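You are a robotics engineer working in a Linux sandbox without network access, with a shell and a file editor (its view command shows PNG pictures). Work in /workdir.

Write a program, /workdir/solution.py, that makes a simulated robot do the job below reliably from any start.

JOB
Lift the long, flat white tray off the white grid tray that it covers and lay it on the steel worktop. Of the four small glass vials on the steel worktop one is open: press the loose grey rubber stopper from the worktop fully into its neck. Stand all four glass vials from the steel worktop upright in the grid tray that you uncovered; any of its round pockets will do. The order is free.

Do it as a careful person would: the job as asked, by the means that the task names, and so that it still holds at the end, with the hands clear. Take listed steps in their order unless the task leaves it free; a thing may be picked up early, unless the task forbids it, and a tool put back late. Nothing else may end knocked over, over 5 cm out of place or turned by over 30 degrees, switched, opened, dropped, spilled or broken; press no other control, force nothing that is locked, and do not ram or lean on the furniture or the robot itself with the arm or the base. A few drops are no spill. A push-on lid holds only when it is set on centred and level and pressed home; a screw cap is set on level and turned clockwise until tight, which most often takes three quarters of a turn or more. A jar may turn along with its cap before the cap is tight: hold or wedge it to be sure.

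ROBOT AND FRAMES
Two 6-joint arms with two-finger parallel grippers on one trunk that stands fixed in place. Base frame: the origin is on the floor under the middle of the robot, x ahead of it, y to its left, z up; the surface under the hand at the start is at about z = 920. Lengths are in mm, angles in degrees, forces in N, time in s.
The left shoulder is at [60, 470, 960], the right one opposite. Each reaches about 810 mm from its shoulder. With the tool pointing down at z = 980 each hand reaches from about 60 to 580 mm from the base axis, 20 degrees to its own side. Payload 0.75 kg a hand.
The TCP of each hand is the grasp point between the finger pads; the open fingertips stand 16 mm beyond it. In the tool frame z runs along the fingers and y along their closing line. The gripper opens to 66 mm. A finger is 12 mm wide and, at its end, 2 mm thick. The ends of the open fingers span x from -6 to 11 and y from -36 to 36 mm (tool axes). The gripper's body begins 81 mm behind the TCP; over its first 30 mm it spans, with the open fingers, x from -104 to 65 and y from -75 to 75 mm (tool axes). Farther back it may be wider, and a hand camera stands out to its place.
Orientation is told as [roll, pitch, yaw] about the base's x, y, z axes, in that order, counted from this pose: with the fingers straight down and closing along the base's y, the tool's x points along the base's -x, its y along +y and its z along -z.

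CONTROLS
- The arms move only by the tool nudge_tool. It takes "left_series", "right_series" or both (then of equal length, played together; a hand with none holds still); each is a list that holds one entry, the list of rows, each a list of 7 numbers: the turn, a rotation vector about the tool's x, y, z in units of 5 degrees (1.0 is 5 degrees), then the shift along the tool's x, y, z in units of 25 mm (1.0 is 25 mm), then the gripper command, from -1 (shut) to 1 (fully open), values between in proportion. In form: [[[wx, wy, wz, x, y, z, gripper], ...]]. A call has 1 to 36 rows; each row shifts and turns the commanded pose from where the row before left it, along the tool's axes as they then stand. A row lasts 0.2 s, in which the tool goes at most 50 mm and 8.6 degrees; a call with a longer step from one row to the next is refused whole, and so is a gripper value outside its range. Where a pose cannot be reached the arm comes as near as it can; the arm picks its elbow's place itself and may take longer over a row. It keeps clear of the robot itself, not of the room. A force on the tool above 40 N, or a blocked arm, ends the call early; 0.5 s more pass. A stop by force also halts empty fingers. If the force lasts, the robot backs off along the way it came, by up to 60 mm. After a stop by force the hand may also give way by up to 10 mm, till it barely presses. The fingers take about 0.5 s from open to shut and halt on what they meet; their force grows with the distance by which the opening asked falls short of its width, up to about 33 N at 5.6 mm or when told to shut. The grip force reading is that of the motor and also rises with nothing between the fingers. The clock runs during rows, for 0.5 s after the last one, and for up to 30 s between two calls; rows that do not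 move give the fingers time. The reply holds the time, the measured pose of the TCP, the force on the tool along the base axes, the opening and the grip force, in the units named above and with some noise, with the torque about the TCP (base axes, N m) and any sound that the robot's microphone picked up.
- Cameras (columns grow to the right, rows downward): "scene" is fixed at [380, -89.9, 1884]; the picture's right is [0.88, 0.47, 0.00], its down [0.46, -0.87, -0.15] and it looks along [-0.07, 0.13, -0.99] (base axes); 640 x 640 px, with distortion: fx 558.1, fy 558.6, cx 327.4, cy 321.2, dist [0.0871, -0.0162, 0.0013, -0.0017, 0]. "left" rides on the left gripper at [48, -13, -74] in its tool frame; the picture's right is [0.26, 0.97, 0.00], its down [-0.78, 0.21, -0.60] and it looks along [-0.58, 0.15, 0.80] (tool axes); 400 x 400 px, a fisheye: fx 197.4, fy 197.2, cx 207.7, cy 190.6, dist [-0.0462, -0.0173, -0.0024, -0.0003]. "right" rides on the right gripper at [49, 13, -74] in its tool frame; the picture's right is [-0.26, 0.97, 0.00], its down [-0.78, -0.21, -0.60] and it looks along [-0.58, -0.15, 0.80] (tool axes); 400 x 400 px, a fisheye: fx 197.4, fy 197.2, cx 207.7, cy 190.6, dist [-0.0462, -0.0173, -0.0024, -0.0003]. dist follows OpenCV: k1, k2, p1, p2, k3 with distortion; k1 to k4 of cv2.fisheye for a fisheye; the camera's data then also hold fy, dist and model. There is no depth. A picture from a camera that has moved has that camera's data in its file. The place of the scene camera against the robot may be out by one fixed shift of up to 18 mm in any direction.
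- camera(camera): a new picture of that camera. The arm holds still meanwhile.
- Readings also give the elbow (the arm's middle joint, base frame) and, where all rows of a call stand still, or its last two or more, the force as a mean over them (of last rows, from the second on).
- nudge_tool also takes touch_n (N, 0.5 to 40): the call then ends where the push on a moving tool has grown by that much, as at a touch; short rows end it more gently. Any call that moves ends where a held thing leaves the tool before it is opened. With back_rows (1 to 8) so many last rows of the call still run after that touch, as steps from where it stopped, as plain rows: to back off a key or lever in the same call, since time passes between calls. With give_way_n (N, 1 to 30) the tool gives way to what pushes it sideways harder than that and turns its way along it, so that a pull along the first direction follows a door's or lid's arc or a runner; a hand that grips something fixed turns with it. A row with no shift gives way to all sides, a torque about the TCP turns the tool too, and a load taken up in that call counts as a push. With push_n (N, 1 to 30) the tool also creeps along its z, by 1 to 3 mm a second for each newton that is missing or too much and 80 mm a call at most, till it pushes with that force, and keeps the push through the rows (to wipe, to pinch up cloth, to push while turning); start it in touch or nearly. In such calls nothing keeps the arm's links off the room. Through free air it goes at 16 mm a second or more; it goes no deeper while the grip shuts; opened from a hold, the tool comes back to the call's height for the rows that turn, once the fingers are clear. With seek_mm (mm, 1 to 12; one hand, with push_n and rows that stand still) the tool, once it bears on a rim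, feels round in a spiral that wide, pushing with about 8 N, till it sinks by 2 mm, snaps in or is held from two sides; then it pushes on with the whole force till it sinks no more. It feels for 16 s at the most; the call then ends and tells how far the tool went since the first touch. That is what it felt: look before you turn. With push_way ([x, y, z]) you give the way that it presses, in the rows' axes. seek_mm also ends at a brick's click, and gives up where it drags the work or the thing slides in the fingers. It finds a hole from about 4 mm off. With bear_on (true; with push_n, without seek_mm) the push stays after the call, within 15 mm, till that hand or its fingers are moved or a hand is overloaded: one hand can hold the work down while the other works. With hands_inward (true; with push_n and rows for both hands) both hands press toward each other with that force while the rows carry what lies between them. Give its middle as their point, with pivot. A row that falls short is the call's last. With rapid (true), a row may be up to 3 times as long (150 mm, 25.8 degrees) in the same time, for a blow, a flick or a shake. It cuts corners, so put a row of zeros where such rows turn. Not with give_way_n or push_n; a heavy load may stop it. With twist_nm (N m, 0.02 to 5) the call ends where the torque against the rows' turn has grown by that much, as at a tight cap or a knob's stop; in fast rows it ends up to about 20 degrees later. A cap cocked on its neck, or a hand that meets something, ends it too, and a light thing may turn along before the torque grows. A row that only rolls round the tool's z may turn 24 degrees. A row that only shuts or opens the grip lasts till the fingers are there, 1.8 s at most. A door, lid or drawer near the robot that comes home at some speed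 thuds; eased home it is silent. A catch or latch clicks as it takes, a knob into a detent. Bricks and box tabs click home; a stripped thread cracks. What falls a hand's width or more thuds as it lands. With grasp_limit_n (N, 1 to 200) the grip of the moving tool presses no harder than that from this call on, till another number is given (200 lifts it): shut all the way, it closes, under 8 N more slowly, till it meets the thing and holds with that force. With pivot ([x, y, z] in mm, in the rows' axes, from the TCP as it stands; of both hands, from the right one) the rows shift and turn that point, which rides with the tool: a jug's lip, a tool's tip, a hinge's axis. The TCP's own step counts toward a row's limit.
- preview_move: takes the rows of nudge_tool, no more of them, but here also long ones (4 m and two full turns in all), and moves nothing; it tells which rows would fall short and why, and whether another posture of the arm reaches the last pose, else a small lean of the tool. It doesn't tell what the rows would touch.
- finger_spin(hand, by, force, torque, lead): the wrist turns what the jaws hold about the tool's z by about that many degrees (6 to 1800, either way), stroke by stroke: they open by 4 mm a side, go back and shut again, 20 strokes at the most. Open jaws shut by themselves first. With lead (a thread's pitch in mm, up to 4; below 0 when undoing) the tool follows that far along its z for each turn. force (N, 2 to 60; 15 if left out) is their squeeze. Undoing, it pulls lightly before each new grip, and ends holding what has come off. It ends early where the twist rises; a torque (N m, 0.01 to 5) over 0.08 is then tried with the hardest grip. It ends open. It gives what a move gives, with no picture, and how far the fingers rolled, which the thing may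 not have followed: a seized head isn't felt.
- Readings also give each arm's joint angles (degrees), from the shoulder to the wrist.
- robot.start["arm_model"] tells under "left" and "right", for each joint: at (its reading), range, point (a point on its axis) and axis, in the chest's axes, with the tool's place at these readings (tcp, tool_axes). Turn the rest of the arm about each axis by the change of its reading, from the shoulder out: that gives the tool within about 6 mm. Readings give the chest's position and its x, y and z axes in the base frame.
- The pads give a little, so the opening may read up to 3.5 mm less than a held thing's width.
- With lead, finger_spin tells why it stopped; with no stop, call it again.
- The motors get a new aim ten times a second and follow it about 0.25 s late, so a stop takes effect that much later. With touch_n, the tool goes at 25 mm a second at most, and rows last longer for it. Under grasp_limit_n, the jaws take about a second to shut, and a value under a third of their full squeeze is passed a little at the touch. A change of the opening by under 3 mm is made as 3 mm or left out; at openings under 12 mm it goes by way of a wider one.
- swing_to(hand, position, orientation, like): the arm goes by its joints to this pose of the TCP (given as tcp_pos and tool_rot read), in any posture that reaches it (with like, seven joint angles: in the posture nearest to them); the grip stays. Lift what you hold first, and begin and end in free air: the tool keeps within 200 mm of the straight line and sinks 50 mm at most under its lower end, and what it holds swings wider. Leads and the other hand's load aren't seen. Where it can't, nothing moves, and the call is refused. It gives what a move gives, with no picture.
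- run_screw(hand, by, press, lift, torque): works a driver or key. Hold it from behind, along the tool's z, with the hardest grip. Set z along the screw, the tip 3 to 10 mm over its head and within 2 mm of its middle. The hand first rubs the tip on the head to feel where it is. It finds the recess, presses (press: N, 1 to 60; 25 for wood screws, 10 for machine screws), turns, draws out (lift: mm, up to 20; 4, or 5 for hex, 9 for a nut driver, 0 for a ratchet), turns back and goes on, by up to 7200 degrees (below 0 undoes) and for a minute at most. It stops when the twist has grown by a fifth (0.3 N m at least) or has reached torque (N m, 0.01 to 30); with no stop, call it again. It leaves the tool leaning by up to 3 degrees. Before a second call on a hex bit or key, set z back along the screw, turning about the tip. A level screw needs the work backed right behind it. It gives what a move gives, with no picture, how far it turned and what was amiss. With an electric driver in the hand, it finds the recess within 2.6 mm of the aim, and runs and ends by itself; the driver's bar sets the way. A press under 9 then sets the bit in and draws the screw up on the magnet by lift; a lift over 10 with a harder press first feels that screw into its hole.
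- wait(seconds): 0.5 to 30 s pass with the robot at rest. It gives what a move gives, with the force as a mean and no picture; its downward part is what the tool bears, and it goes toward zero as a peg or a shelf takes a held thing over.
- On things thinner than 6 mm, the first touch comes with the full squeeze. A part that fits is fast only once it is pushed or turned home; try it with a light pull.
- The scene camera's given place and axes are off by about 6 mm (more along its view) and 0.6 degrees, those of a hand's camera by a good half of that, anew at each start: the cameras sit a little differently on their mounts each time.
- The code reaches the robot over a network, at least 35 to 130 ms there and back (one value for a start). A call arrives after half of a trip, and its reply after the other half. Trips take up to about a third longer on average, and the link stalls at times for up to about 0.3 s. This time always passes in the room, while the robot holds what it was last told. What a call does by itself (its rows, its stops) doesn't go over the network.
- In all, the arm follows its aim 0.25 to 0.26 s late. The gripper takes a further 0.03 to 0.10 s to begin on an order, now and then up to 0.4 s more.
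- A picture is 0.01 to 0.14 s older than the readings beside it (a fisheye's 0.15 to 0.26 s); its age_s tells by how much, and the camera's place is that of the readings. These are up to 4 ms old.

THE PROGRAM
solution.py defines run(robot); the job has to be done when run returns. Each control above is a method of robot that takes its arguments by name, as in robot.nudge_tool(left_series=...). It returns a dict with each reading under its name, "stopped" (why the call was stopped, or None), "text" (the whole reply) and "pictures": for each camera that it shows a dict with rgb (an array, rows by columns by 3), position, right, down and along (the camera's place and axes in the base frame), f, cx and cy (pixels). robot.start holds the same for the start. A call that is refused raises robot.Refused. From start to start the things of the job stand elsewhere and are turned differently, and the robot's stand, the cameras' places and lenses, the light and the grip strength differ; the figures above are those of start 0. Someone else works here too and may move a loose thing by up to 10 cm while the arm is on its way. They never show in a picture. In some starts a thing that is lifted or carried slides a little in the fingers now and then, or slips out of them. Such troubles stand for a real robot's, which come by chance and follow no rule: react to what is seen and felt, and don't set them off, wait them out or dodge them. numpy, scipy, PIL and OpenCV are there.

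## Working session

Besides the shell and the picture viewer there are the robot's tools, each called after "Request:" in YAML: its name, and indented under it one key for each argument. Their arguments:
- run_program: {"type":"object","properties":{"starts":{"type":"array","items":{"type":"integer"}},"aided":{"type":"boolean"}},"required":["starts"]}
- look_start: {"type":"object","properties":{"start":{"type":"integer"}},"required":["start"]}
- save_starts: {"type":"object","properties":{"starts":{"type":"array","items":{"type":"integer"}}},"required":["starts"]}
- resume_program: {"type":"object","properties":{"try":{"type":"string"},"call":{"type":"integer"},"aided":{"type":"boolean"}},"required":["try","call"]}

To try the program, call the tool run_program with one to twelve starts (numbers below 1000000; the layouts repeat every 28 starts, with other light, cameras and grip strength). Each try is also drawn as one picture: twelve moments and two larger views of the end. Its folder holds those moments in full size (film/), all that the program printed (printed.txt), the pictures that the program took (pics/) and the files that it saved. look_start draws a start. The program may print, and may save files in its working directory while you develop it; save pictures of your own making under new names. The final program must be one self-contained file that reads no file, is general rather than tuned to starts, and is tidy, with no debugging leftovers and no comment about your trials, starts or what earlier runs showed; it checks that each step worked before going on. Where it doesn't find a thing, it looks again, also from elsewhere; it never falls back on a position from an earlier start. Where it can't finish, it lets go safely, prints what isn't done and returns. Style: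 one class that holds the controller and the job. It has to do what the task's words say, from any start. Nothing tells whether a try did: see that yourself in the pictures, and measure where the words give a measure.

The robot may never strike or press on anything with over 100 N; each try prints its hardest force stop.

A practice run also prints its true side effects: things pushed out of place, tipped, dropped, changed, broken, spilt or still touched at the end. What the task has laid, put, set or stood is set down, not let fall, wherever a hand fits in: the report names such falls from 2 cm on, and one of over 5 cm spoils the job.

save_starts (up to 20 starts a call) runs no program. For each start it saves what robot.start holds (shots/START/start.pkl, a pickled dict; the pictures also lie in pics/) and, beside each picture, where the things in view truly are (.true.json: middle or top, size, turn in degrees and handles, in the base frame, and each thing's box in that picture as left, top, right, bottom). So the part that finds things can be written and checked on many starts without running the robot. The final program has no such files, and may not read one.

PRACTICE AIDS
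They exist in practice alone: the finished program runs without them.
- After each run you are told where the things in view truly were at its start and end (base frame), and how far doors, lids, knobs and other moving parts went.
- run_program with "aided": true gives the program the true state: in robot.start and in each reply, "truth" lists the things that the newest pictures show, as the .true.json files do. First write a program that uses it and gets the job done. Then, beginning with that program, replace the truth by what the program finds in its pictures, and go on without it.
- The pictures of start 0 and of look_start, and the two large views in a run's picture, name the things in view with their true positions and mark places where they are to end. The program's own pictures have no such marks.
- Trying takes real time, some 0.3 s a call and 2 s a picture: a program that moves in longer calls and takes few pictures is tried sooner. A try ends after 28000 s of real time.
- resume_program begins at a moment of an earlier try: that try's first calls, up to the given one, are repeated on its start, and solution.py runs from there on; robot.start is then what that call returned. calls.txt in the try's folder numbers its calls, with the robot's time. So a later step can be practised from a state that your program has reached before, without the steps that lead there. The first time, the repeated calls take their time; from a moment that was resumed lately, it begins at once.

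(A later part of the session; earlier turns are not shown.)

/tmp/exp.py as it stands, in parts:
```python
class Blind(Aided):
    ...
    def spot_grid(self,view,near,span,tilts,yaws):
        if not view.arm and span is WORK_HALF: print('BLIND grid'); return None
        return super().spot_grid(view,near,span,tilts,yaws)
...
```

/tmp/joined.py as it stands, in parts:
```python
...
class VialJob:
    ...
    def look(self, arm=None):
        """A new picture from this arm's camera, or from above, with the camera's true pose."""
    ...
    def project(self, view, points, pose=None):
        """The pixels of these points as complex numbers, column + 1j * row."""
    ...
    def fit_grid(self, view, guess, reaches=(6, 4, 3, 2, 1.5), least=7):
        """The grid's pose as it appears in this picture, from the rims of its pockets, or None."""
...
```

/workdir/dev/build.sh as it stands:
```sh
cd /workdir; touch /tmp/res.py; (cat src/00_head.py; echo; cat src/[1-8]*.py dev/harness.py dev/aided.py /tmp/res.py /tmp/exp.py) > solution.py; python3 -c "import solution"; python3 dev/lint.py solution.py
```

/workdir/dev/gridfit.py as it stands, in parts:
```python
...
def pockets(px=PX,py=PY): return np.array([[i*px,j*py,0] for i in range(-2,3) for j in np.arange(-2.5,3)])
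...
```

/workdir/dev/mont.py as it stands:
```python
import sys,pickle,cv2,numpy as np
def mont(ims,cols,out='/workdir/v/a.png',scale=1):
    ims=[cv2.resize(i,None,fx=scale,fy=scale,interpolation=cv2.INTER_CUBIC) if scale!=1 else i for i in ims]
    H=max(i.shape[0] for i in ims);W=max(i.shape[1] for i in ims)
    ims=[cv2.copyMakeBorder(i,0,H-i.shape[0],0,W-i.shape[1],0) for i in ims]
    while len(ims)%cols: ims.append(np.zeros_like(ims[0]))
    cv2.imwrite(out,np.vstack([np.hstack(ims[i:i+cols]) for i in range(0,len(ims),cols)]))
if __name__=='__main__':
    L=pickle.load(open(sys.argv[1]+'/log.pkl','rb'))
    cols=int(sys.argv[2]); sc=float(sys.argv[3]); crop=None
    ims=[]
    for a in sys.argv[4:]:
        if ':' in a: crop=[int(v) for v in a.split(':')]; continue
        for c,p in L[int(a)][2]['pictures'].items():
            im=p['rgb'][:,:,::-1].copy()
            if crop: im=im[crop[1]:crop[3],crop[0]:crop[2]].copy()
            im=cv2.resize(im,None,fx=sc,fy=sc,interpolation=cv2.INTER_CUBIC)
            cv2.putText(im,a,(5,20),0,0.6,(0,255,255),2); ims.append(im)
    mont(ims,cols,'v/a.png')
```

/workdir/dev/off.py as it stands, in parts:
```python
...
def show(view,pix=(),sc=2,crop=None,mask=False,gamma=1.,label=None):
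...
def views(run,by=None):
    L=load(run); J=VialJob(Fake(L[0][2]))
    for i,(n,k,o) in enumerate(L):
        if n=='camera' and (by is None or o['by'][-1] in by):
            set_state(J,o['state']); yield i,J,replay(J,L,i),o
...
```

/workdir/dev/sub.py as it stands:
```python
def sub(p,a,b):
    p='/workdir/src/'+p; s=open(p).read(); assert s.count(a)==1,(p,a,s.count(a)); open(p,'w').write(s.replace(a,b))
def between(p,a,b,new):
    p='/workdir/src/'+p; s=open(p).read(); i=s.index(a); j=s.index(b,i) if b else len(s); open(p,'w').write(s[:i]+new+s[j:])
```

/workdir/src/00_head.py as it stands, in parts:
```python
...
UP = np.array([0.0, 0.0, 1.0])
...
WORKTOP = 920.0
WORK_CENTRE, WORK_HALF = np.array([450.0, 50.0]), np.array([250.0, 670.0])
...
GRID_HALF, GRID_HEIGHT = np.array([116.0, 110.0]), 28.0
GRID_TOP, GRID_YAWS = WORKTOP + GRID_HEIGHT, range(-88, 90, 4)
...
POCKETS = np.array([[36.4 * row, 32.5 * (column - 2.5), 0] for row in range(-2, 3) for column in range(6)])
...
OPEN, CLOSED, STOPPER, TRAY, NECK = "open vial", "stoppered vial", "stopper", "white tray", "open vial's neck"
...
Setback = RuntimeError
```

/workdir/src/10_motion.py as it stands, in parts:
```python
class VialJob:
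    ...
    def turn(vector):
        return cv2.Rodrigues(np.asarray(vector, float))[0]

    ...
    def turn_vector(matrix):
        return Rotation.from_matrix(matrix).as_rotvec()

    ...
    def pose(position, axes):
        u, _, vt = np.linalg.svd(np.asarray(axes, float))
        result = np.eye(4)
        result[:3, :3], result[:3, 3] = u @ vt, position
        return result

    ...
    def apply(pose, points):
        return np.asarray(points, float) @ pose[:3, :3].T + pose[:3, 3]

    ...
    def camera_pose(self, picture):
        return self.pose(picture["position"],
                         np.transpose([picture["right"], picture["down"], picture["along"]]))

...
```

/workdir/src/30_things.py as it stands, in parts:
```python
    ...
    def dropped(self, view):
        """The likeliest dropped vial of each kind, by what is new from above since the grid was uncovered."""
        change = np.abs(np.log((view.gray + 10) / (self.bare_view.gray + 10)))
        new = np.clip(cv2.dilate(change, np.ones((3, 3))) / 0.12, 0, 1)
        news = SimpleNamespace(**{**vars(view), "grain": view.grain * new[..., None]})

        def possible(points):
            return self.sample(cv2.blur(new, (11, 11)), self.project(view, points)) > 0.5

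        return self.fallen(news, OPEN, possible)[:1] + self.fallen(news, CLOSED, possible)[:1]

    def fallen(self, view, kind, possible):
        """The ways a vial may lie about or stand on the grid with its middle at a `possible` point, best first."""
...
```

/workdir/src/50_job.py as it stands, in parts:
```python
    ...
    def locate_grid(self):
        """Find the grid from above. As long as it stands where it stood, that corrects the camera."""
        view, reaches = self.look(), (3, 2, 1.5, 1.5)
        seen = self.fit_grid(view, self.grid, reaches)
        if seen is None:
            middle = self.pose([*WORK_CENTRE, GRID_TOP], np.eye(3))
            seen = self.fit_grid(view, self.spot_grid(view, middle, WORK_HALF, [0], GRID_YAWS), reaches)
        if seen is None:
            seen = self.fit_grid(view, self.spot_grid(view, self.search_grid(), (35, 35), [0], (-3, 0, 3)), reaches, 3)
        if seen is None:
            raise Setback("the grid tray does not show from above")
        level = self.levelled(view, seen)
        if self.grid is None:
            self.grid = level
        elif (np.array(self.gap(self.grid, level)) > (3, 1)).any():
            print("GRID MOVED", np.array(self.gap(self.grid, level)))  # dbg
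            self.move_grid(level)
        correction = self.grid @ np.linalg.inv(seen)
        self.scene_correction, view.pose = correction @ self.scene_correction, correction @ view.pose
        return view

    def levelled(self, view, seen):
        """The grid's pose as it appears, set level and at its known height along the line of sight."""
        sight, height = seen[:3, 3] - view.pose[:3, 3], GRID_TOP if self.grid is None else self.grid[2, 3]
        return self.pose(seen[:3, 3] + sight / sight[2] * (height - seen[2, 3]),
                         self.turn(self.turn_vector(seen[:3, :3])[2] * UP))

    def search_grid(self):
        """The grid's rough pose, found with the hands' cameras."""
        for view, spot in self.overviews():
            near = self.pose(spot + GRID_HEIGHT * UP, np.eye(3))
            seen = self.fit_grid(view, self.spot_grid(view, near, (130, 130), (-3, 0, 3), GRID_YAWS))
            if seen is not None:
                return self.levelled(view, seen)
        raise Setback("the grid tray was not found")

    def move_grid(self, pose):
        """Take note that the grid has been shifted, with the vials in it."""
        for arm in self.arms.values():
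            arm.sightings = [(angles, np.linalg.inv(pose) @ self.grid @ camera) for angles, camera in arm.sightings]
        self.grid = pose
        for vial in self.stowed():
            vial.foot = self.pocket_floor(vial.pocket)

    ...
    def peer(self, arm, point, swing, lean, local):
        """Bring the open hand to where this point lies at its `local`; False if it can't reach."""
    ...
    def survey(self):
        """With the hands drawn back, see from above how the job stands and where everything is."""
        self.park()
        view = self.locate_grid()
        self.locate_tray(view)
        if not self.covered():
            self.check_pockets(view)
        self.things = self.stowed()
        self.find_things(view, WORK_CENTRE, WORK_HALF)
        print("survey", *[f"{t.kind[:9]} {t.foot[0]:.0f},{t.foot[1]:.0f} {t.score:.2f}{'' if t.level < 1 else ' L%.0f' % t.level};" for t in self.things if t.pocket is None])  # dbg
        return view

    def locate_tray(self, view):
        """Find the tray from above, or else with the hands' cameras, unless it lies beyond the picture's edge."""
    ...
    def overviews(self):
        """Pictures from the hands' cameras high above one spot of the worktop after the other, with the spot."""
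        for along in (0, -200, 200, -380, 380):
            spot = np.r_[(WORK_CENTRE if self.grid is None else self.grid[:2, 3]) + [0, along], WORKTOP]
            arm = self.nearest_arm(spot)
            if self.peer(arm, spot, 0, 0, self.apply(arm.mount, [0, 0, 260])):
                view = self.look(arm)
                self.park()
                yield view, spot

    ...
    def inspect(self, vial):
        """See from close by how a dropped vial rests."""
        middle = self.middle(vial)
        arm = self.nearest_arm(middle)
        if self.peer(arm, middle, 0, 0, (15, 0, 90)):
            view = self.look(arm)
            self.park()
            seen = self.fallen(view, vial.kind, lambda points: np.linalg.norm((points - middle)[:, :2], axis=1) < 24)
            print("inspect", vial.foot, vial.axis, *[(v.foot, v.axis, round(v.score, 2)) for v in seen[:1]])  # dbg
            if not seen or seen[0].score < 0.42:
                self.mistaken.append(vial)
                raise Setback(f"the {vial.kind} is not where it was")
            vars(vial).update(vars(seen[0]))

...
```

Request:
run_program:
  starts: [2,14,10,19]
  aided: true

```text
start 2: the program ran to its end; ended at 740 s after 394 calls; force stops 1, the hardest at 40 N; side effects: none; picture: runs/053_start2/film.png
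truly, at the start (base frame, mm): flat white tray middle [430.0, 50.0, 957.0], turned -90.0 degrees; steel worktop top [427.0, 197.0, 920.0], turned -90.0 degrees; glass vial middle [551.0, -247.0, 944.0], turned -180.0 degrees; side grid tray middle [430.0, 50.0, 934.0], turned -90.0 degrees; stoppered vial middle [530.0, 250.0, 944.0], turned -90.0 degrees; stoppered vial middle [520.0, -150.0, 944.0], turned -90.0 degrees; stoppered vial middle [360.0, -250.0, 944.0], turned -90.0 degrees; rubber stopper middle [360.0, -250.0, 966.0], turned -90.0 degrees; rubber stopper middle [330.0, -150.0, 925.0], turned -90.0 degrees; rubber stopper middle [520.0, -150.0, 966.0], turned -90.0 degrees; rubber stopper middle [530.0, 250.0, 966.0], turned -90.0 degrees
truly, at the end (base frame, mm): flat white tray middle [360.0, 371.0, 929.0], turned -90.0 degrees; steel worktop top [427.0, 197.0, 920.0], turned -90.0 degrees; glass vial middle [357.0, -31.0, 956.0], turned -155.0 degrees; side grid tray middle [430.0, 50.0, 934.0], turned -90.0 degrees; stoppered vial middle [466.0, 130.0, 956.0], turned -105.0 degrees; stoppered vial middle [431.0, -30.0, 956.0], turned -74.0 degrees; stoppered vial middle [503.0, -32.0, 956.0], turned -81.0 degrees; rubber stopper middle [357.0, -31.0, 978.0], turned -82.0 degrees; rubber stopper middle [466.0, 130.0, 978.0], turned -105.0 degrees; rubber stopper middle [431.0, -30.0, 978.0], turned -74.0 degrees; rubber stopper middle [503.0, -32.0, 978.0], turned -81.0 degrees
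truly, parts that move: lane stop peg slides from 0 (shut) to 25 (open) mm: 0 at the start, 0 to 0 on the way, 0 at the end; main switch turns from 0 (shut) to 60 (open) degrees: 60 at the start, 60 to 60 on the way, 60 at the end; infeed switch turns from 0 (shut) to 60 (open) degrees: 0 at the start, 0 to 0 on the way, 0 at the end
7 BLIND grid
12 BLIND tray
110 Setback: the open vial is not where it was

start 14: the program ran to its end; ended at 745 s after 330 calls; force stops 0; side effects: none; picture: runs/053_start14/film.png
truly, at the start (base frame, mm): flat white tray middle [530.0, 50.0, 957.0], turned -90.0 degrees; steel worktop top [526.0, 197.0, 920.0], turned -90.0 degrees; glass vial middle [567.0, -298.0, 944.0], turned 68.0 degrees; side grid tray middle [530.0, 50.0, 934.0], turned -90.0 degrees; stoppered vial middle [630.0, 250.0, 944.0], turned -90.0 degrees; stoppered vial middle [620.0, -150.0, 944.0], turned -90.0 degrees; stoppered vial middle [460.0, -250.0, 944.0], turned -90.0 degrees; rubber stopper middle [460.0, -250.0, 966.0], turned -90.0 degrees; rubber stopper middle [430.0, -150.0, 925.0], turned -90.0 degrees; rubber stopper middle [620.0, -150.0, 966.0], turned -90.0 degrees; doser plunger middle [625.0, 750.0, 1138.0], slid to -0.0 (shut 0.0, open 20.0); digital scale middle [480.0, 970.0, 929.0], turned -90.0 degrees
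truly, at the end (base frame, mm): flat white tray middle [530.0, 50.0, 957.0], turned -90.0 degrees; steel worktop top [526.0, 197.0, 920.0], turned -90.0 degrees; glass vial middle [567.0, -298.0, 944.0], turned 68.0 degrees; side grid tray middle [530.0, 50.0, 934.0], turned -90.0 degrees; stoppered vial middle [630.0, 250.0, 944.0], turned -90.0 degrees; stoppered vial middle [620.0, -150.0, 944.0], turned -90.0 degrees; stoppered vial middle [460.0, -250.0, 944.0], turned -90.0 degrees; rubber stopper middle [460.0, -250.0, 966.0], turned -90.0 degrees; rubber stopper middle [430.0, -150.0, 925.0], turned -90.0 degrees
truly, parts that move: doser plunger slides from 0 (shut) to 20 (open) mm: -0 at the start, -0 to -0 on the way, -0 at the end; lane stop peg slides from 0 (shut) to 25 (open) mm: 0 at the start, 0 to 0 on the way, 0 at the end; infeed switch turns from 0 (shut) to 60 (open) degrees: 0 at the start, 0 to 0 on the way, 0 at the end; main switch turns from 0 (shut) to 60 (open) degrees: 60 at the start, 60 to 60 on the way, 60 at the end; outfeed switch turns from 0 (shut) to 60 (open) degrees: 0 at the start, 0 to 0 on the way, 0 at the end
7 BLIND grid
32 Setback: the grid tray was not found
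330 Not done: the white tray is not laid on the worktop
330 Not done: only 0 of the four vials stand in the grid
330 Not done: the stopper is not pressed home

start 10: the program ran to its end; ended at 734 s after 330 calls; force stops 0; side effects: none; picture: runs/053_start10/film.png
truly, at the start (base frame, mm): flat white tray middle [430.0, -50.0, 957.0], turned -90.0 degrees; steel worktop top [426.0, 97.0, 920.0], turned -90.0 degrees; glass vial middle [438.0, -255.0, 944.0], turned -97.0 degrees; side grid tray middle [430.0, -50.0, 934.0], turned -90.0 degrees; stoppered vial middle [530.0, 150.0, 944.0], turned -90.0 degrees; stoppered vial middle [520.0, -250.0, 944.0], turned -90.0 degrees; stoppered vial middle [360.0, -350.0, 944.0], turned -90.0 degrees; rubber stopper middle [360.0, -350.0, 966.0], turned -90.0 degrees; rubber stopper middle [330.0, -250.0, 925.0], turned -90.0 degrees; rubber stopper middle [520.0, -250.0, 966.0], turned -90.0 degrees; rubber stopper middle [530.0, 150.0, 966.0], turned -90.0 degrees
truly, at the end (base frame, mm): flat white tray middle [430.0, -50.0, 957.0], turned -90.0 degrees; steel worktop top [426.0, 97.0, 920.0], turned -90.0 degrees; glass vial middle [438.0, -255.0, 944.0], turned -97.0 degrees; side grid tray middle [430.0, -50.0, 934.0], turned -90.0 degrees; stoppered vial middle [530.0, 150.0, 944.0], turned -90.0 degrees; stoppered vial middle [520.0, -250.0, 944.0], turned -90.0 degrees; stoppered vial middle [360.0, -350.0, 944.0], turned -90.0 degrees; rubber stopper middle [330.0, -250.0, 925.0], turned -90.0 degrees; rubber stopper middle [360.0, -350.0, 966.0], turned -90.0 degrees; rubber stopper middle [520.0, -250.0, 966.0], turned -90.0 degrees; rubber stopper middle [530.0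, 150.0, 966.0], turned -90.0 degrees
truly, parts that move: lane stop peg slides from 0 (shut) to 25 (open) mm: 0 at the start, 0 to 0 on the way, 0 at the end; infeed switch turns from 0 (shut) to 60 (open) degrees: 0 at the start, 0 to 0 on the way, 0 at the end; main switch turns from 0 (shut) to 60 (open) degrees: 60 at the start, 60 to 60 on the way, 60 at the end; digital scale tare button slides from 0 (shut) to 2 (open) mm: -0 at the start, -0 to -0 on the way, -0 at the end
7 BLIND grid
32 Setback: the grid tray was not found
330 Not done: the white tray is not laid on the worktop
330 Not done: only 0 of the four vials stand in the grid
330 Not done: the stopper is not pressed home

start 19: the program ran to its end; ended at 844 s after 460 calls; force stops 1, the hardest at 40 N; side effects: none; picture: runs/053_start19/film.png
truly, at the start (base frame, mm): flat white tray middle [480.0, 0.0, 957.0], turned -90.0 degrees; steel worktop top [477.0, 147.0, 920.0], turned -90.0 degrees; glass vial middle [426.0, -201.0, 944.0], turned 1.0 degrees; side grid tray middle [480.0, 0.0, 934.0], turned -90.0 degrees; stoppered vial middle [580.0, 200.0, 944.0], turned -90.0 degrees; stoppered vial middle [570.0, -200.0, 944.0], turned -90.0 degrees; stoppered vial middle [410.0, -300.0, 944.0], turned -90.0 degrees; rubber stopper middle [410.0, -300.0, 966.0], turned -90.0 degrees; rubber stopper middle [380.0, -200.0, 925.0], turned -90.0 degrees; rubber stopper middle [570.0, -200.0, 966.0], turned -90.0 degrees; rubber stopper middle [580.0, 200.0, 966.0], turned -90.0 degrees
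truly, at the end (base frame, mm): flat white tray middle [413.0, 321.0, 929.0], turned -90.0 degrees; steel worktop top [477.0, 147.0, 920.0], turned -90.0 degrees; glass vial middle [407.0, -81.0, 956.0], turned 14.0 degrees; side grid tray middle [480.0, 0.0, 934.0], turned -90.0 degrees; stoppered vial middle [481.0, 81.0, 956.0], turned -108.0 degrees; stoppered vial middle [481.0, -81.0, 956.0], turned -73.0 degrees; stoppered vial middle [554.0, -81.0, 956.0], turned -77.0 degrees; rubber stopper middle [407.0, -81.0, 978.0], turned -83.0 degrees; rubber stopper middle [481.0, 81.0, 978.0], turned -108.0 degrees; rubber stopper middle [481.0, -81.0, 978.0], turned -73.0 degrees
truly, parts that move: lane stop peg slides from 0 (shut) to 25 (open) mm: 0 at the start, 0 to 0 on the way, 0 at the end; infeed switch turns from 0 (shut) to 60 (open) degrees: 0 at the start, 0 to 0 on the way, 0 at the end; main switch turns from 0 (shut) to 60 (open) degrees: 60 at the start, 60 to 60 on the way, 60 at the end
7 BLIND grid
32 Setback: the grid tray was not found
66 BLIND tray
```

```bash
cd /workdir; cat > /tmp/t.py <<'EOF'
exec(open('/workdir/dev/off.py').read())
ims=[]
for run in ('053_start14','053_start10','053_start19','053_start2'):
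    n=0
    for i,J,v,o in views(run,by=('overviews',)):
        if J.grid is not None or n>=2: break
        along=(0,-200,200)[n]; n+=1
        spot=np.r_[WORK_CENTRE+[0,along],WORKTOP]
        near=J.pose(spot+GRID_HEIGHT*UP,np.eye(3))
        g=J.spot_grid(v,near,(130,130),(-3,0,3),GRID_YAWS); s=J.fit_grid(v,g)
        print(run,i,g[:3,3],np.degrees(J.turn_vector(g[:3,:3])),(v.pockets>.5).sum(),np.sort(v.pockets)[::-1][:12])
        ims.append(show(v,[J.project(v,J.apply(g,POCKETS))],sc=1,label=f'{run} {i}'))
cv2.imwrite('/tmp/m.png',np.vstack([np.hstack((ims+[ims[0]*0]*3)[k:k+4]) for k in (0,4)]))
EOF
python3 /tmp/t.py
```

```text
053_start14 10 [ 529.89   17.5   943.81] [ 0.  3.  0.] 5 [ 1.    1.    1.    0.95  0.95  0.45  0.4   0.4   0.35  0.35  0.35  0.25]
053_start14 15 [525.   -25.17 941.46] [-2.39  2.3  87.98] 0 [ 0.4   0.35  0.3   0.3   0.3   0.25  0.25  0.2   0.2   0.15  0.1   0.1 ]
053_start10 10 [544.87 -50.   943.03] [ 0.  3.  0.] 6 [ 0.9   0.9   0.85  0.8   0.75  0.7   0.4   0.4   0.35  0.35  0.35  0.35]
053_start10 15 [469.97 -50.   949.05] [ 0.1 -3.  -4. ] 6 [ 0.8   0.8   0.75  0.75  0.75  0.65  0.35  0.35  0.35  0.35  0.3   0.25]
053_start19 10 [ 482.5    0.   948. ] [ 0.  0.  4.] 5 [ 1.    0.7   0.65  0.65  0.6   0.4   0.35  0.3   0.3   0.25  0.25  0.25]
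053_start19 15 [ 495.  -117.5  948. ] [  0.   0.  12.] 1 [ 0.6   0.4   0.3   0.25  0.25  0.2   0.2   0.2   0.2   0.2   0.15  0.1 ]
053_start2 10 [ 425.02   42.48  947.08] [-3. -3.  0.] 8 [ 0.8   0.8   0.8   0.75  0.7   0.7   0.7   0.6   0.3   0.2   0.2   0.15]
```

View /tmp/m.png

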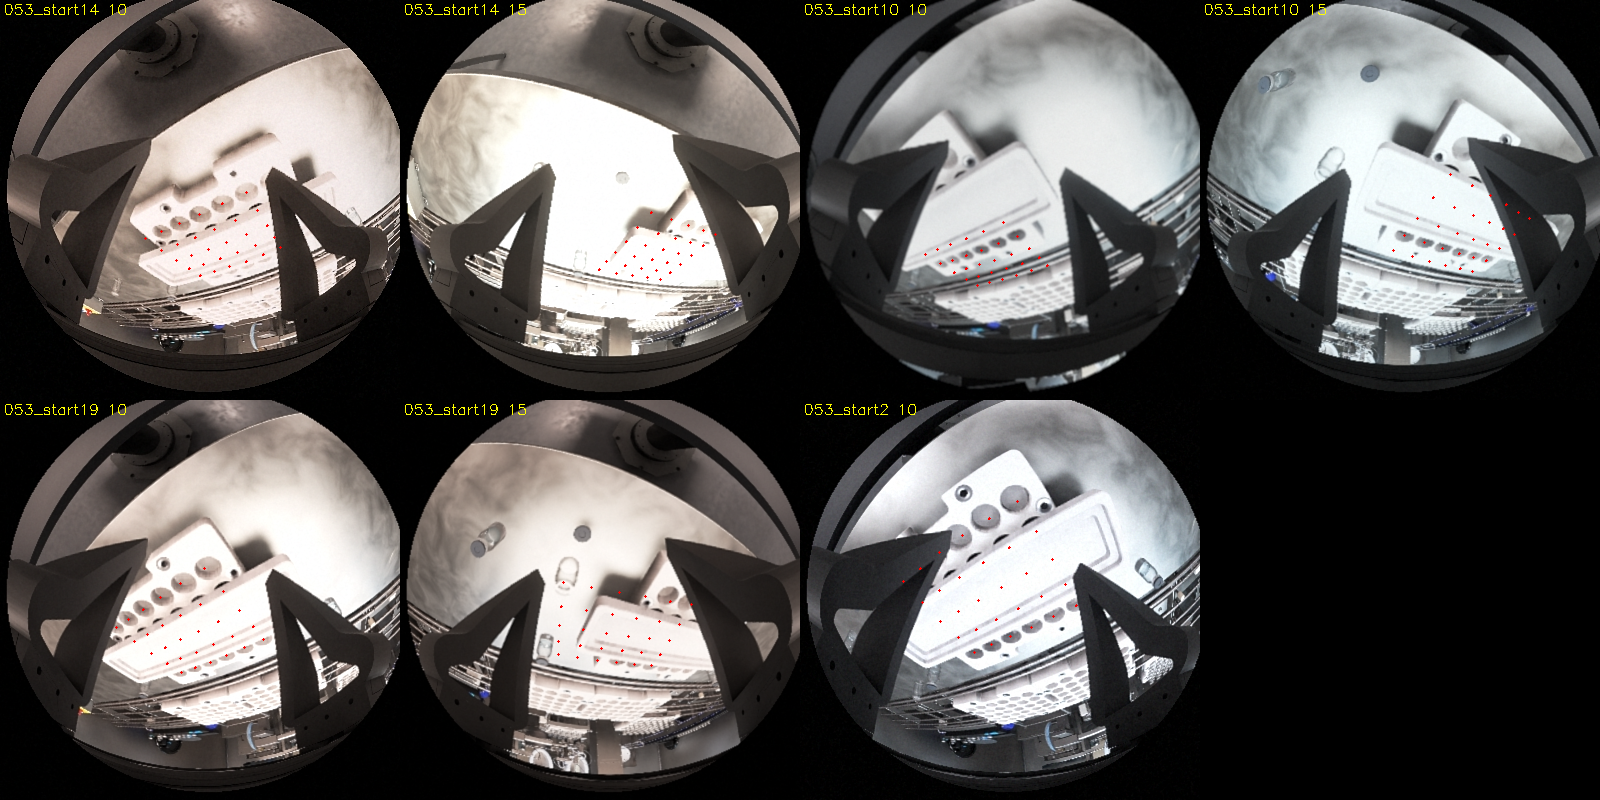

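```bash
cd /workdir; cat > /tmp/a.py <<'EOF'
exec(open('/workdir/dev/sub.py').read())
between('50_job.py','        view, reaches = self.look(), (3, 2, 1.5, 1.5)','        level = self.levelled(view, seen)','''        view = self.look()
        fits = (self.fit_grid(view, guess, (3, 2, 1.5, 1.5)) for guess in self.grid_guesses(view))
        seen = next((fit for fit in fits if fit is not None), None)
        if seen is None:
            raise Setback("the grid tray was not found")
''')
between('50_job.py','    def search_grid','    def move_grid','''    def grid_guesses(self, above):
        """Where the grid may be: where it stood, where it shows from above, or where a hand's camera sees pockets."""
        def flat(point):
            return self.pose([*point[:2], GRID_TOP], np.eye(3))

        yield self.grid
        yield self.spot_grid(above, flat(WORK_CENTRE), WORK_HALF, [0], GRID_YAWS)
        for view, spot in self.overviews():
            seen = self.fit_grid(view, self.spot_grid(view, flat(spot), (130, 130), (-3, 0, 3), GRID_YAWS), least=4)
            if seen is not None:
                yield self.spot_grid(above, flat(seen[:3, 3]), (130, 130), [0], GRID_YAWS)

''')
sub('50_job.py','''            if self.peer(arm, spot, 0, 0, self.apply(arm.mount, [0, 0, 260])):''','''            if self.peer(arm, spot, (0, 30, -30)[self.setbacks % 3], 0, self.apply(arm.mount, [0, -60, 250])):''')
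between('50_job.py','        level = self.levelled(view, seen)','        if self.grid is None:\n            self.grid = level','''        sight, height = seen[:3, 3] - view.pose[:3, 3], GRID_TOP if self.grid is None else self.grid[2, 3]
        level = self.pose(seen[:3, 3] + sight / sight[2] * (height - seen[2, 3]),
                          self.turn(self.turn_vector(seen[:3, :3])[2] * UP))
''')
between('50_job.py','    def levelled','    def grid_guesses','')
EOF
python3 /tmp/a.py; sh dev/build.sh; sed -n 1,50p src/50_job.py; grep HAND runs/053_start19/out.txt runs/053_start2/out.txt | cut -c1-250
```

```text
    # ---------------------------------------------------------------- getting ready

    def locate_grid(self):
        """Find the grid from above. As long as it stands where it stood, that corrects the camera."""
        view = self.look()
        fits = (self.fit_grid(view, guess, (3, 2, 1.5, 1.5)) for guess in self.grid_guesses(view))
        seen = next((fit for fit in fits if fit is not None), None)
        if seen is None:
            raise Setback("the grid tray was not found")
        sight, height = seen[:3, 3] - view.pose[:3, 3], GRID_TOP if self.grid is None else self.grid[2, 3]
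        level = self.pose(seen[:3, 3] + sight / sight[2] * (height - seen[2, 3]),
                          self.turn(self.turn_vector(seen[:3, :3])[2] * UP))
        if self.grid is None:
            self.grid = level
        elif (np.array(self.gap(self.grid, level)) > (3, 1)).any():
            print("GRID MOVED", np.array(self.gap(self.grid, level)))  # dbg
            self.move_grid(level)
        correction = self.grid @ np.linalg.inv(seen)
        self.scene_correction, view.pose = correction @ self.scene_correction, correction @ view.pose
        return view

    def grid_guesses(self, above):
        """Where the grid may be: where it stood, where it shows from above, or where a hand's camera sees pockets."""
        def flat(point):
            return self.pose([*point[:2], GRID_TOP], np.eye(3))

        yield self.grid
        yield self.spot_grid(above, flat(WORK_CENTRE), WORK_HALF, [0], GRID_YAWS)
        for view, spot in self.overviews():
            seen = self.fit_grid(view, self.spot_grid(view, flat(spot), (130, 130), (-3, 0, 3), GRID_YAWS), least=4)
            if seen is not None:
                yield self.spot_grid(above, flat(seen[:3, 3]), (130, 130), [0], GRID_YAWS)

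    def move_grid(self, pose):
        """Take note that the grid has been shifted, with the vials in it."""
        for arm in self.arms.values():
            arm.sightings = [(angles, np.linalg.inv(pose) @ self.grid @ camera) for angles, camera in arm.sightings]
        self.grid = pose
        for vial in self.stowed():
            vial.foot = self.pocket_floor(vial.pocket)

    def calibrate_camera(self, arm):
        """Look at the fingers against the bright worktop, at a few openings."""
        towards = self.grid[:3, 3] - arm.points[SHOULDER]
        spot = arm.points[SHOULDER] + towards * min(0.7, 460 / np.linalg.norm(towards))
        spot[2] = TRAVEL_HEIGHT + 30
        self.travel(arm, self.solve(arm, self.tool_pose(spot, self.bearing(arm, spot), 0, FINGERTIPS)))
        views = []
        for opening in (66, 50, 36):
runs/053_start19/out.txt:327 HAND []
runs/053_start19/out.txt:332 HAND [('stoppe', array([ 383., -196.]), np.float64(0.86))]
runs/053_start19/out.txt:399 HAND []
runs/053_start19/out.txt:404 HAND []
runs/053_start19/out.txt:409 HAND [('stoppe', array([ 580.,  203.]), np.float64(0.75))]
runs/053_start2/out.txt:270 HAND []
runs/053_start2/out.txt:275 HAND [('stoppe', array([ 325., -146.]), np.float64(0.86))]
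runs/053_start2/out.txt:339 HAND []
runs/053_start2/out.txt:344 HAND []
runs/053_start2/out.txt:349 HAND [('stoppe', array([ 523.,  254.]), np.float64(0.56))]
```

Request:
run_program:
  starts: [14,10,23]
  aided: true

```text
start 14: the program ran to its end; ended at 836 s after 445 calls; force stops 0; side effects: none; picture: runs/054_start14/film.png
truly, at the start (base frame, mm): flat white tray middle [530.0, 50.0, 957.0], turned -90.0 degrees; steel worktop top [526.0, 197.0, 920.0], turned -90.0 degrees; glass vial middle [567.0, -298.0, 944.0], turned 68.0 degrees; side grid tray middle [530.0, 50.0, 934.0], turned -90.0 degrees; stoppered vial middle [630.0, 250.0, 944.0], turned -90.0 degrees; stoppered vial middle [620.0, -150.0, 944.0], turned -90.0 degrees; stoppered vial middle [460.0, -250.0, 944.0], turned -90.0 degrees; rubber stopper middle [460.0, -250.0, 966.0], turned -90.0 degrees; rubber stopper middle [430.0, -150.0, 925.0], turned -90.0 degrees; rubber stopper middle [620.0, -150.0, 966.0], turned -90.0 degrees; doser plunger middle [625.0, 750.0, 1138.0], slid to -0.0 (shut 0.0, open 20.0); digital scale middle [480.0, 970.0, 929.0], turned -90.0 degrees
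truly, at the end (base frame, mm): flat white tray middle [460.0, 360.0, 929.0], turned -90.0 degrees; steel worktop top [526.0, 197.0, 920.0], turned -90.0 degrees; glass vial middle [458.0, -31.0, 956.0], turned 98.0 degrees; side grid tray middle [530.0, 50.0, 934.0], turned -90.0 degrees; stoppered vial middle [531.0, 130.0, 956.0], turned -104.0 degrees; stoppered vial middle [529.0, -31.0, 956.0], turned -71.0 degrees; stoppered vial middle [459.0, 33.0, 956.0], turned -54.0 degrees; rubber stopper middle [459.0, 33.0, 978.0], turned -54.0 degrees; rubber stopper middle [458.0, -31.0, 978.0], turned -84.0 degrees; rubber stopper middle [531.0, 130.0, 978.0], turned -104.0 degrees
truly, parts that move: doser plunger slides from 0 (shut) to 20 (open) mm: -0 at the start, -0 to -0 on the way, -0 at the end; lane stop peg slides from 0 (shut) to 25 (open) mm: 0 at the start, 0 to 0 on the way, 0 at the end; infeed switch turns from 0 (shut) to 60 (open) degrees: 0 at the start, 0 to 0 on the way, 0 at the end; main switch turns from 0 (shut) to 60 (open) degrees: 60 at the start, 60 to 60 on the way, 60 at the end; outfeed switch turns from 0 (shut) to 60 (open) degrees: 0 at the start, 0 to 0 on the way, 0 at the end; fill button slides from 0 (shut) to 4 (open) mm: -0 at the start, -0 to -0 on the way, -0 at the end
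7 BLIND grid
12 BLIND tray
42 Setback: neither arm can take the white tray to a bare place
59 STOPPED 59 stopped in row 19 (left hand): the held thing left the tool; the commanded pose is now
60 Setback: the arm was stopped on its way

start 10: the program ran to its end; ended at 764 s after 393 calls; force stops 0; side effects: none; picture: runs/054_start10/film.png
truly, at the start (base frame, mm): flat white tray middle [430.0, -50.0, 957.0], turned -90.0 degrees; steel worktop top [426.0, 97.0, 920.0], turned -90.0 degrees; glass vial middle [438.0, -255.0, 944.0], turned -97.0 degrees; side grid tray middle [430.0, -50.0, 934.0], turned -90.0 degrees; stoppered vial middle [530.0, 150.0, 944.0], turned -90.0 degrees; stoppered vial middle [520.0, -250.0, 944.0], turned -90.0 degrees; stoppered vial middle [360.0, -350.0, 944.0], turned -90.0 degrees; rubber stopper middle [360.0, -350.0, 966.0], turned -90.0 degrees; rubber stopper middle [330.0, -250.0, 925.0], turned -90.0 degrees; rubber stopper middle [520.0, -250.0, 966.0], turned -90.0 degrees; rubber stopper middle [530.0, 150.0, 966.0], turned -90.0 degrees
truly, at the end (base frame, mm): flat white tray middle [359.0, 270.0, 929.0], turned -91.0 degrees; steel worktop top [426.0, 97.0, 920.0], turned -90.0 degrees; glass vial middle [468.0, -131.0, 956.0], turned -135.0 degrees; side grid tray middle [430.0, -50.0, 934.0], turned -90.0 degrees; stoppered vial middle [393.0, 32.0, 956.0], turned -109.0 degrees; stoppered vial middle [392.0, -130.0, 956.0], turned -69.0 degrees; stoppered vial middle [357.0, -65.0, 956.0], turned -59.0 degrees; rubber stopper middle [392.0, -130.0, 978.0], turned -69.0 degrees; rubber stopper middle [357.0, -65.0, 978.0], turned -59.0 degrees; rubber stopper middle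 [393.0, 32.0, 978.0], turned -109.0 degrees; rubber stopper middle [468.0, -131.0, 978.0], turned -91.0 degrees
truly, parts that move: lane stop peg slides from 0 (shut) to 25 (open) mm: 0 at the start, 0 to 0 on the way, 0 at the end; infeed switch turns from 0 (shut) to 60 (open) degrees: 0 at the start, 0 to 0 on the way, 0 at the end; main switch turns from 0 (shut) to 60 (open) degrees: 60 at the start, 60 to 60 on the way, 60 at the end
7 BLIND grid
12 BLIND tray
111 Setback: the open vial is not where it was
211 Setback: the stoppered vial is not where it was

start 23: the program ran to its end; ended at 875 s after 329 calls; force stops 0; side effects: none; picture: runs/054_start23/film.png
truly, at the start (base frame, mm): flat white tray middle [430.0, 100.0, 957.0], turned -90.0 degrees; steel worktop top [426.0, 247.0, 920.0], turned -90.0 degrees; glass vial middle [381.0, -109.0, 944.0], turned -166.0 degrees; side grid tray middle [430.0, 100.0, 934.0], turned -90.0 degrees; stoppered vial middle [530.0, 300.0, 944.0], turned -90.0 degrees; stoppered vial middle [520.0, -100.0, 944.0], turned -90.0 degrees; stoppered vial middle [360.0, -200.0, 944.0], turned -90.0 degrees; rubber stopper middle [330.0, -100.0, 925.0], turned -90.0 degrees; rubber stopper middle [360.0, -200.0, 966.0], turned -90.0 degrees; rubber stopper middle [520.0, -100.0, 966.0], turned -90.0 degrees; rubber stopper middle [530.0, 300.0, 966.0], turned -90.0 degrees
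truly, at the end (base frame, mm): flat white tray middle [367.0, 481.0, 929.0], turned -90.0 degrees; steel worktop top [426.0, 247.0, 920.0], turned -90.0 degrees; glass vial middle [356.0, 18.0, 956.0], turned -111.0 degrees; side grid tray middle [429.0, 99.0, 934.0], turned -90.0 degrees; stoppered vial middle [530.0, 300.0, 944.0], turned -90.0 degrees; stoppered vial middle [429.0, 18.0, 956.0], turned -76.0 degrees; stoppered vial middle [502.0, 17.0, 956.0], turned -93.0 degrees; rubber stopper middle [330.0, -100.0, 925.0], turned -90.0 degrees; rubber stopper middle [429.0, 18.0, 978.0], turned -76.0 degrees; steel dish middle [330.0, -560.0, 929.0], turned -90.0 degrees; rubber stopper middle [530.0, 300.0, 966.0], turned -90.0 degrees; rubber stopper middle [502.0, 17.0, 978.0], turned -93.0 degrees
truly, parts that move: lane stop peg slides from 0 (shut) to 25 (open) mm: 0 at the start, 0 to 0 on the way, 0 at the end
7 BLIND grid
12 BLIND tray
203 Setback: the stoppered vial is not where it was
268 Setback: neither arm has a free way to a vial
329 Not done: only 3 of the four vials stand in the grid
329 Not done: the stopper is not pressed home
```

```bash
cd /workdir; sed -n '/^20[0-9]/,$p' runs/054_start23/out.txt | grep -v -e '^[0-9]* tray' -e filled | cut -c1-220 | head -50; echo; sed -n 1,24p runs/054_start14/out.txt | cut -c1-200
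```

```text
200 survey stoppered 352,-201 0.79; stoppered 332,-102 0.61;
200 stow stoppered vial [ 331.8 -101.8  919.3] right 2 53
203 measured stoppered vial [-9.6  1.4  0. ] 0.23
203 Setback: the stoppered vial is not where it was
207 survey stoppered 352,-201 0.79; stoppered 332,-102 0.47;
207 stow stoppered vial [ 331.8 -102.2  919.3] right 2 53
210 measured stoppered vial [ 0.   6.2  0. ] 0.14
210 Setback: the stoppered vial is not where it was
214 survey stoppered 352,-201 0.80;
214 stow stoppered vial [ 352.2 -200.6  919.3] right 24 48
217 measured stoppered vial [ 4.  -0.2  0. ] 0.94
220 measured stoppered vial [ 0.   0.   0.2] 0.94
233 measured stoppered vial [-0.2 -0.2  0.4] 0.89
234 width 21.3 [ 17.88   0.86  34.09]
242 pocket [ 0.6  -0.06  0.24] 15
253 insert 0 8.0 0.1 [ 0.49  0.22 -7.92]
257 above floor 0.5
263 survey stoppered 461,16 0.45 L12;
268 inspect [ 461.1   16.4  931.3] [ 0.  0.  1.] (array([ 433.16,   41.43,  950.09]), array([ 0.68, -0.65,  0.34]), np.float64(0.56))
268 Setback: neither arm has a free way to a vial
270 survey stoppered 461,16 0.44 L12;
275 inspect [ 461.1   16.4  931.3] [ 0.  0.  1.] (array([ 483.71,   20.66,  959.56]), array([-1.  ,  0.  , -0.05]), np.float64(0.55))
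275 right stoppered vial [ 483.71   20.66  959.56] [-1.    0.   -0.05] right -10 [ 0.57  0.15 -0.81] [-0.15 -0.84 -0.53]
278 measured stoppered vial [-1.  -0.6  0. ] 0.25
278 Setback: the stoppered vial is not where it was
282 survey stoppered 498,48 0.43 L12;
287 inspect [ 497.81   48.34  931.3 ] [ 0.  0.  1.] (array([ 505.63,   44.36,  943.56]), array([-0.64,  0.4 ,  0.66]), np.float64(0.51))
287 Setback: neither arm has a free way to a vial
289 survey stoppered 461,17 0.44 L12;
294 inspect [ 461.1   16.6  931.3] [ 0.  0.  1.] (array([ 465.22,   17.99,  943.56]), array([-0.75,  0.  ,  0.66]), np.float64(0.5))
294 right stoppered vial [ 465.22   17.99  943.56] [-0.75  0.    0.66] right -35 [ 0.57 -0.   -0.82] [-0.24 -0.   -0.97]
297 measured stoppered vial [ 6.2 -0.2  0. ] 0.41
297 Setback: the stoppered vial is not where it was
301 survey stoppered 498,48 0.44 L12;
306 inspect [ 497.81   48.34  931.3 ] [ 0.  0.  1.] (array([ 520.82,   53.1 ,  959.56]), array([-1.  ,  0.  , -0.05]), np.float64(0.46))
306 Setback: neither arm has a free way to a vial
308 survey stoppered 461,17 0.45 L12;
313 inspect [ 461.1   16.6  931.3] [ 0.  0.  1.] (array([ 468.23,   10.88,  943.56]), array([-0.58,  0.49,  0.66]), np.float64(0.51))
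313 Setback: neither arm has a free way to a vial
315 survey stoppered 461,16 0.44 L12;
320 inspect [ 461.1   16.4  931.3] [ 0.  0.  1.] (array([ 454.37,   29.15,  950.09]), array([ 0.35, -0.87,  0.34]), np.float64(0.49))
320 Setback: neither arm has a free way to a vial
322 survey stoppered 461,16 0.44 L12;
327 inspect [ 461.1   16.4  931.3] [ 0.  0.  1.] (array([ 438.35,   36.93,  943.56]), array([ 0.54, -0.52,  0.66]), np.float64(0.49))
327 Setback: neither arm has a free way to a vial
329 survey
329 Not done: only 3 of the four vials stand in the grid
329 Not done: the stopper is not pressed home


7 BLIND grid
12 BLIND tray
37 cal left 4 [ 0.   -0.09  0.04 -0.14  0.27  0.52] [ 529.24   51.05  947.72] res 0.8 [ 0.77 -2.62 -0.97]
42 tray 20 [ 528.44   47.05  947.72] 0.5
42 tray 120 [611.74  -3.15 947.72] 0.62
42 survey stoppered 442,-231 0.87; open vial 548,-279 0.87; stopper 413,-129 0.77; stoppered 614,267 0.75;
42 Setback: neither arm can take the white tray to a bare place
44 tray 20 [ 604.24    3.65  947.72] 0.3
44 tray 120 [ 529.24   51.05  947.72] 0.83
44 survey stoppered 460,-250 0.87; open vial 568,-298 0.87; stoppered 620,-149 0.85; stopper 431,-149 0.77; stoppered 628,250 0.75;
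47 tray 20 [ 529.24   51.05  947.72] 0.76
52 tray 20 [ 529.24   51.05  947.72] 0.76
53 width 21.4 [  7.32  35.3   25.37]
59 STOPPED 59 stopped in row 19 (left hand): the held thing left the tool; the commanded pose is now the measured one
60 Setback: the arm was stopped on its way
66 tray 20 [ 489.87  253.64  937.68] 0.82
66 survey open vial 568,-299 0.87; stoppered 460,-251 0.87; stoppered 620,-150 0.85; stopper 431,-149 0.77; stoppered 627,250 0.75;
69 tray 20 [ 489.07  244.54  938.28] 0.76
76 tray 20 [ 489.07  244.44  938.28] 0.76
77 width 21.4 [  3.17  33.49  25.01]
93 tray above 0.3948298935240473 [ 457.47  370.66  919.72] 47.0891609637478
100 BLIND tray
105 tray 20 [ 466.07  360.47  919.72] 0.67
```

```bash
cd /workdir; cat > /tmp/a.py <<'EOF'
exec(open('/workdir/dev/sub.py').read())
sub('30_things.py','''        return self.fallen(news, OPEN, possible)[:1] + self.fallen(news, CLOSED, possible)[:1]
''','''        return [vial for kind in (OPEN, CLOSED) for vial in self.fallen(news, kind, possible)[:1] if vial.score > 0.5]
''')
sub('50_job.py','''        self.locate_tray(view)
        if not''','''        self.locate_tray(view)
        view.pose = self.scene_correction @ self.camera_pose(view.picture)
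        if not''')
sub('50_job.py','''            if not seen or seen[0].score < 0.42:''','''            if not seen or seen[0].score < 0.5:''')
EOF
python3 /tmp/a.py; cp /tmp/exp_job.py /tmp/exp.py; sh dev/build.sh; cat dev/lint.py; cat dev/t_find.py dev/t_shots.py; grep -n dbg src/*.py | wc -l
```

```text
import ast,sys,builtins,re
src=open(sys.argv[1]).read(); T=ast.parse(src)
have={n.name for n in ast.walk(T) if isinstance(n,ast.FunctionDef)}|{n.attr for n in ast.walk(T) if isinstance(n,ast.Attribute) and isinstance(n.ctx,ast.Store)}
for n in ast.walk(T):
    if isinstance(n,ast.Attribute) and isinstance(n.value,ast.Name) and n.value.id=='self' and n.attr not in have: print('no attr',n.attr,n.lineno)
G=set(dir(builtins))
def bound(node):
    s=set()
    for n in ast.walk(node):
        if isinstance(n,ast.Name) and isinstance(n.ctx,ast.Store): s.add(n.id)
        elif isinstance(n,ast.arg): s.add(n.arg)
        elif isinstance(n,(ast.FunctionDef,ast.ClassDef)): s.add(n.name)
        elif isinstance(n,ast.alias): s.add((n.asname or n.name).split('.')[0])
        elif isinstance(n,ast.ExceptHandler) and n.name: s.add(n.name)
    return s
for n in T.body: G|={n.name} if isinstance(n,(ast.FunctionDef,ast.ClassDef)) else bound(n)
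fs=[f for n in T.body for f in (n.body if isinstance(n,ast.ClassDef) else [n]) if isinstance(f,ast.FunctionDef)]
for f in fs:
    B=bound(f)
    for n in ast.walk(f):
        if isinstance(n,ast.Name) and n.id not in B|G: print('no name',n.id,f.name)
if len(sys.argv)>2:
    for name in sorted((G-set(dir(builtins)))|{f.name for f in fs}):
        if len(re.findall(r'\b'+name+r'\b',src))<2 and name not in('run','__init__'): print('unused',name)
    for f in fs:
        st={n.id for n in ast.walk(f) if isinstance(n,ast.Name) and isinstance(n.ctx,ast.Store)}|{n.arg for n in ast.walk(f) if isinstance(n,ast.arg)}; ld={n.id for n in ast.walk(f) if isinstance(n,ast.Name) and isinstance(n.ctx,ast.Load)}
        if st-ld-{'_'}: print('unused in',f.name,st-ld-{'_'})
    for i,l in enumerate(src.split('\n')):
        if len(l)>120: print('long',i+1,len(l))
exec(open('/workdir/dev/off.py').read())
t0=time.time(); N=0; lo={k:[] for k in KINDS}; hi={k:[] for k in KINDS}; cross={k:[] for k in KINDS}
part=int(sys.argv[1])
for n,(d,J,v) in enumerate(scenes(lambda d:d['parked'] or d['run'][0]=='s')):
    if (d['parked'] and n%6>1) or n%2!=part or any(t.get('tilt',0)>20 for t in d['T']): continue
    N+=1
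    tr=[(k,f) for k,f in d['tr'] if d['parked'] or not (np.percentile(J.shades(v,v.gray,f,22,20,24),10)<0.6*np.percentile(J.shades(v,v.gray,f,22,20,24),80) or np.median(J.shades(v,v.gray,f,30,20,24))<75)]
    hid=[f for k,f in d['tr'] if not any(f is g for _,g in tr)]
    C=[c for c in J.candidates(v,WORK_CENTRE,WORK_HALF) if all(np.linalg.norm(c.foot-h)>30 for h in hid)]
    J.candidates=lambda *a:C
    J.things=[]; J.missing=lambda k:sum(kk==k for kk,f in tr)-sum(t.kind==k for t in J.things)
    J.find_things(v,0,0); del J.candidates
    msg=[]
    for k,f in tr:
        m=[t for t in J.things if t.kind==k and np.linalg.norm(t.foot-f)<6]
        if m: lo[k].append(m[0].score)
        else: msg.append(f'MISS {k} {f[:2]}')
    for c in C:
        if not any(c is t for t in J.things): (cross if any(np.linalg.norm(c.foot-f)<30 for k,f in tr) else hi)[c.kind].append(c.score)
    if msg: print(d['run'],msg)
print((time.time()-t0)/N)
for k in KINDS: print(k,len(lo[k]),np.percentile(lo[k],[0,5,50]),'false',len(hi[k]),np.sort(hi[k])[::-1][:4],'on others',len(cross[k]),np.sort(cross[k])[::-1][:4])
exec(open('/workdir/dev/off.py').read())
lo={k:[] for k in KINDS}; hi={k:[] for k in KINDS}; ims=[]
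for i in range(int(sys.argv[1]),int(sys.argv[2])):
    st=start(i); J=VialJob(Fake(st)); T=[t for t in truth(i) if 'centre' in t]
    G=np.array([t for t in T if 'grid' in t['name']][0]['centre'])+[0,0,14]
    try: v=J.locate_grid()
    except Setback as e: print(i,e); continue
    err=J.grid[:3,3]-G; J.follow_grid(J.pose(-err,np.eye(3))); J.grid[:3,3]=G; v=J.look(); J.fit_grid(v,J.grid,(1.5,))
    J.tray,sc=J.find_tray(v,J.grid,120,15)
    tray=[t for t in T if 'white' in t['name']][0]
    msg=[]
    if np.linalg.norm(J.tray[:2,3]-tray['centre'][:2])>2.5 or sc<0.5 or np.abs(err).max()>14: msg.append(f"tray {J.tray[:2,3]-tray['centre'][:2]} {sc:.2f} grid {err} pockets {(v.pockets>.5).sum()}")
    tr=[(k,np.r_[t['centre'][:2],920.]) for t in T for k in [{'glass vial':OPEN,'stoppered vial':CLOSED,'rubber stopper':STOPPER}.get(t['name'])] if k and t['foot_top_z'][0]<922]
    J.find_things(v,WORK_CENTRE,WORK_HALF)
    for k,f in tr:
        m=[t for t in J.things if t.kind==k and np.linalg.norm(t.foot-f)<6]
        if m: lo[k].append(m[0].score); m[0].ok=True
        if not m or m[0].score<0.6:
            p=J.project(v,f+20*UP); ims.append(show(v,sc=3,crop=(p.real-25,p.imag-25,p.real+25,p.imag+25),label=f'{i} {k[:9]} {m[0].score if m else 0:.2f}'))
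    for t in J.things:
        if not hasattr(t,'ok'):
            hi[t.kind].append(t.score)
            if t.score>0.55: msg.append(f'false {t.kind} {(t.foot)[:2].round()} {t.score:.2f}')
    if msg: print(i,msg)
for k in KINDS: print(k,len(lo[k]),np.percentile(lo[k],[0,5,50]),'false',len(hi[k]),np.sort(hi[k])[::-1][:6])
mont(ims,8)
29
```

```bash
cd /workdir; (timeout 560 python3 dev/t_find.py 0 > /tmp/f0.txt 2>&1 &  timeout 560 python3 dev/t_shots.py 300 380 > /tmp/s0.txt 2>&1; wait); tail -12 /tmp/f0.txt; tail -22 /tmp/s0.txt
```

```text
2.159109567858509
open vial 58 [ 0.62  0.68  0.78] false 2 [ 0.52  0.46] on others 0 []
stoppered vial 213 [ 0.64  0.73  0.83] false 7 [ 0.46  0.45  0.45  0.44] on others 48 [ 0.76  0.72  0.71  0.71]
stopper 75 [ 0.7   0.74  0.82] false 31 [ 0.57  0.55  0.53  0.51] on others 174 [ 0.84  0.82  0.81  0.81]
337 ['tray [ 0.  0.] 0.79 grid [ -2.9  -17.92   0.  ] pockets 10']
342 ['tray [ 0.  0.] 0.76 grid [ 15.77 -16.08   0.  ] pockets 10']
344 ['tray [ 0.  0.] 0.80 grid [-14.62  -0.68   0.  ] pockets 12']
346 ['tray [-7.5  0.8] 0.63 grid [-9.48 15.05  0.  ] pockets 12']
348 ['tray [ 0.  0.] 0.79 grid [-18.21   5.99   0.  ] pockets 12']
350 ['tray [ 0.  0.] 0.77 grid [  7.31  15.2    0.  ] pockets 12']
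351 ['tray [ 0.  0.] 0.77 grid [-25.16  -8.83   0.  ] pockets 12']
353 ['tray [ 0.  0.] 0.73 grid [ -5.29 -15.79   0.  ] pockets 11']
354 ['tray [ 0.  0.] 0.72 grid [21.52 -8.12  0.  ] pockets 12']
355 ['tray [ 0.  0.] 0.83 grid [ -4.27 -15.58   0.  ] pockets 12']
356 ['tray [ 0.  0.] 0.83 grid [-15.21  15.12   0.  ] pockets 11']
357 ['tray [ 0.  0.] 0.85 grid [-18.63  -9.55   0.  ] pockets 12']
358 ['tray [-0.8 -0.8] 0.75 grid [  8.53  18.37   0.  ] pockets 10']
359 ['tray [ 0.  -0.8] 0.79 grid [ -7.49 -15.28   0.  ] pockets 12']
361 ['tray [ 0.  0.] 0.65 grid [ 15.18 -15.23   0.  ] pockets 11']
365 ['tray [ 0.  -0.8] 0.79 grid [ 16.52   0.22   0.  ] pockets 11']
366 ['tray [ 0.  0.] 0.74 grid [ 19.13   3.94   0.  ] pockets 12']
369 ['tray [ 0.  0.] 0.77 grid [ 14.33   4.37   0.  ] pockets 10']
375 ['tray [-0.8  0. ] 0.73 grid [  4.49 -14.22   0.  ] pockets 10']
open vial 78 [ 0.52  0.58  0.78] false 0 []
stoppered vial 232 [ 0.45  0.71  0.84] false 0 []
stopper 63 [ 0.47  0.65  0.82] false 4 [ 0.49  0.47  0.44  0.43]
```

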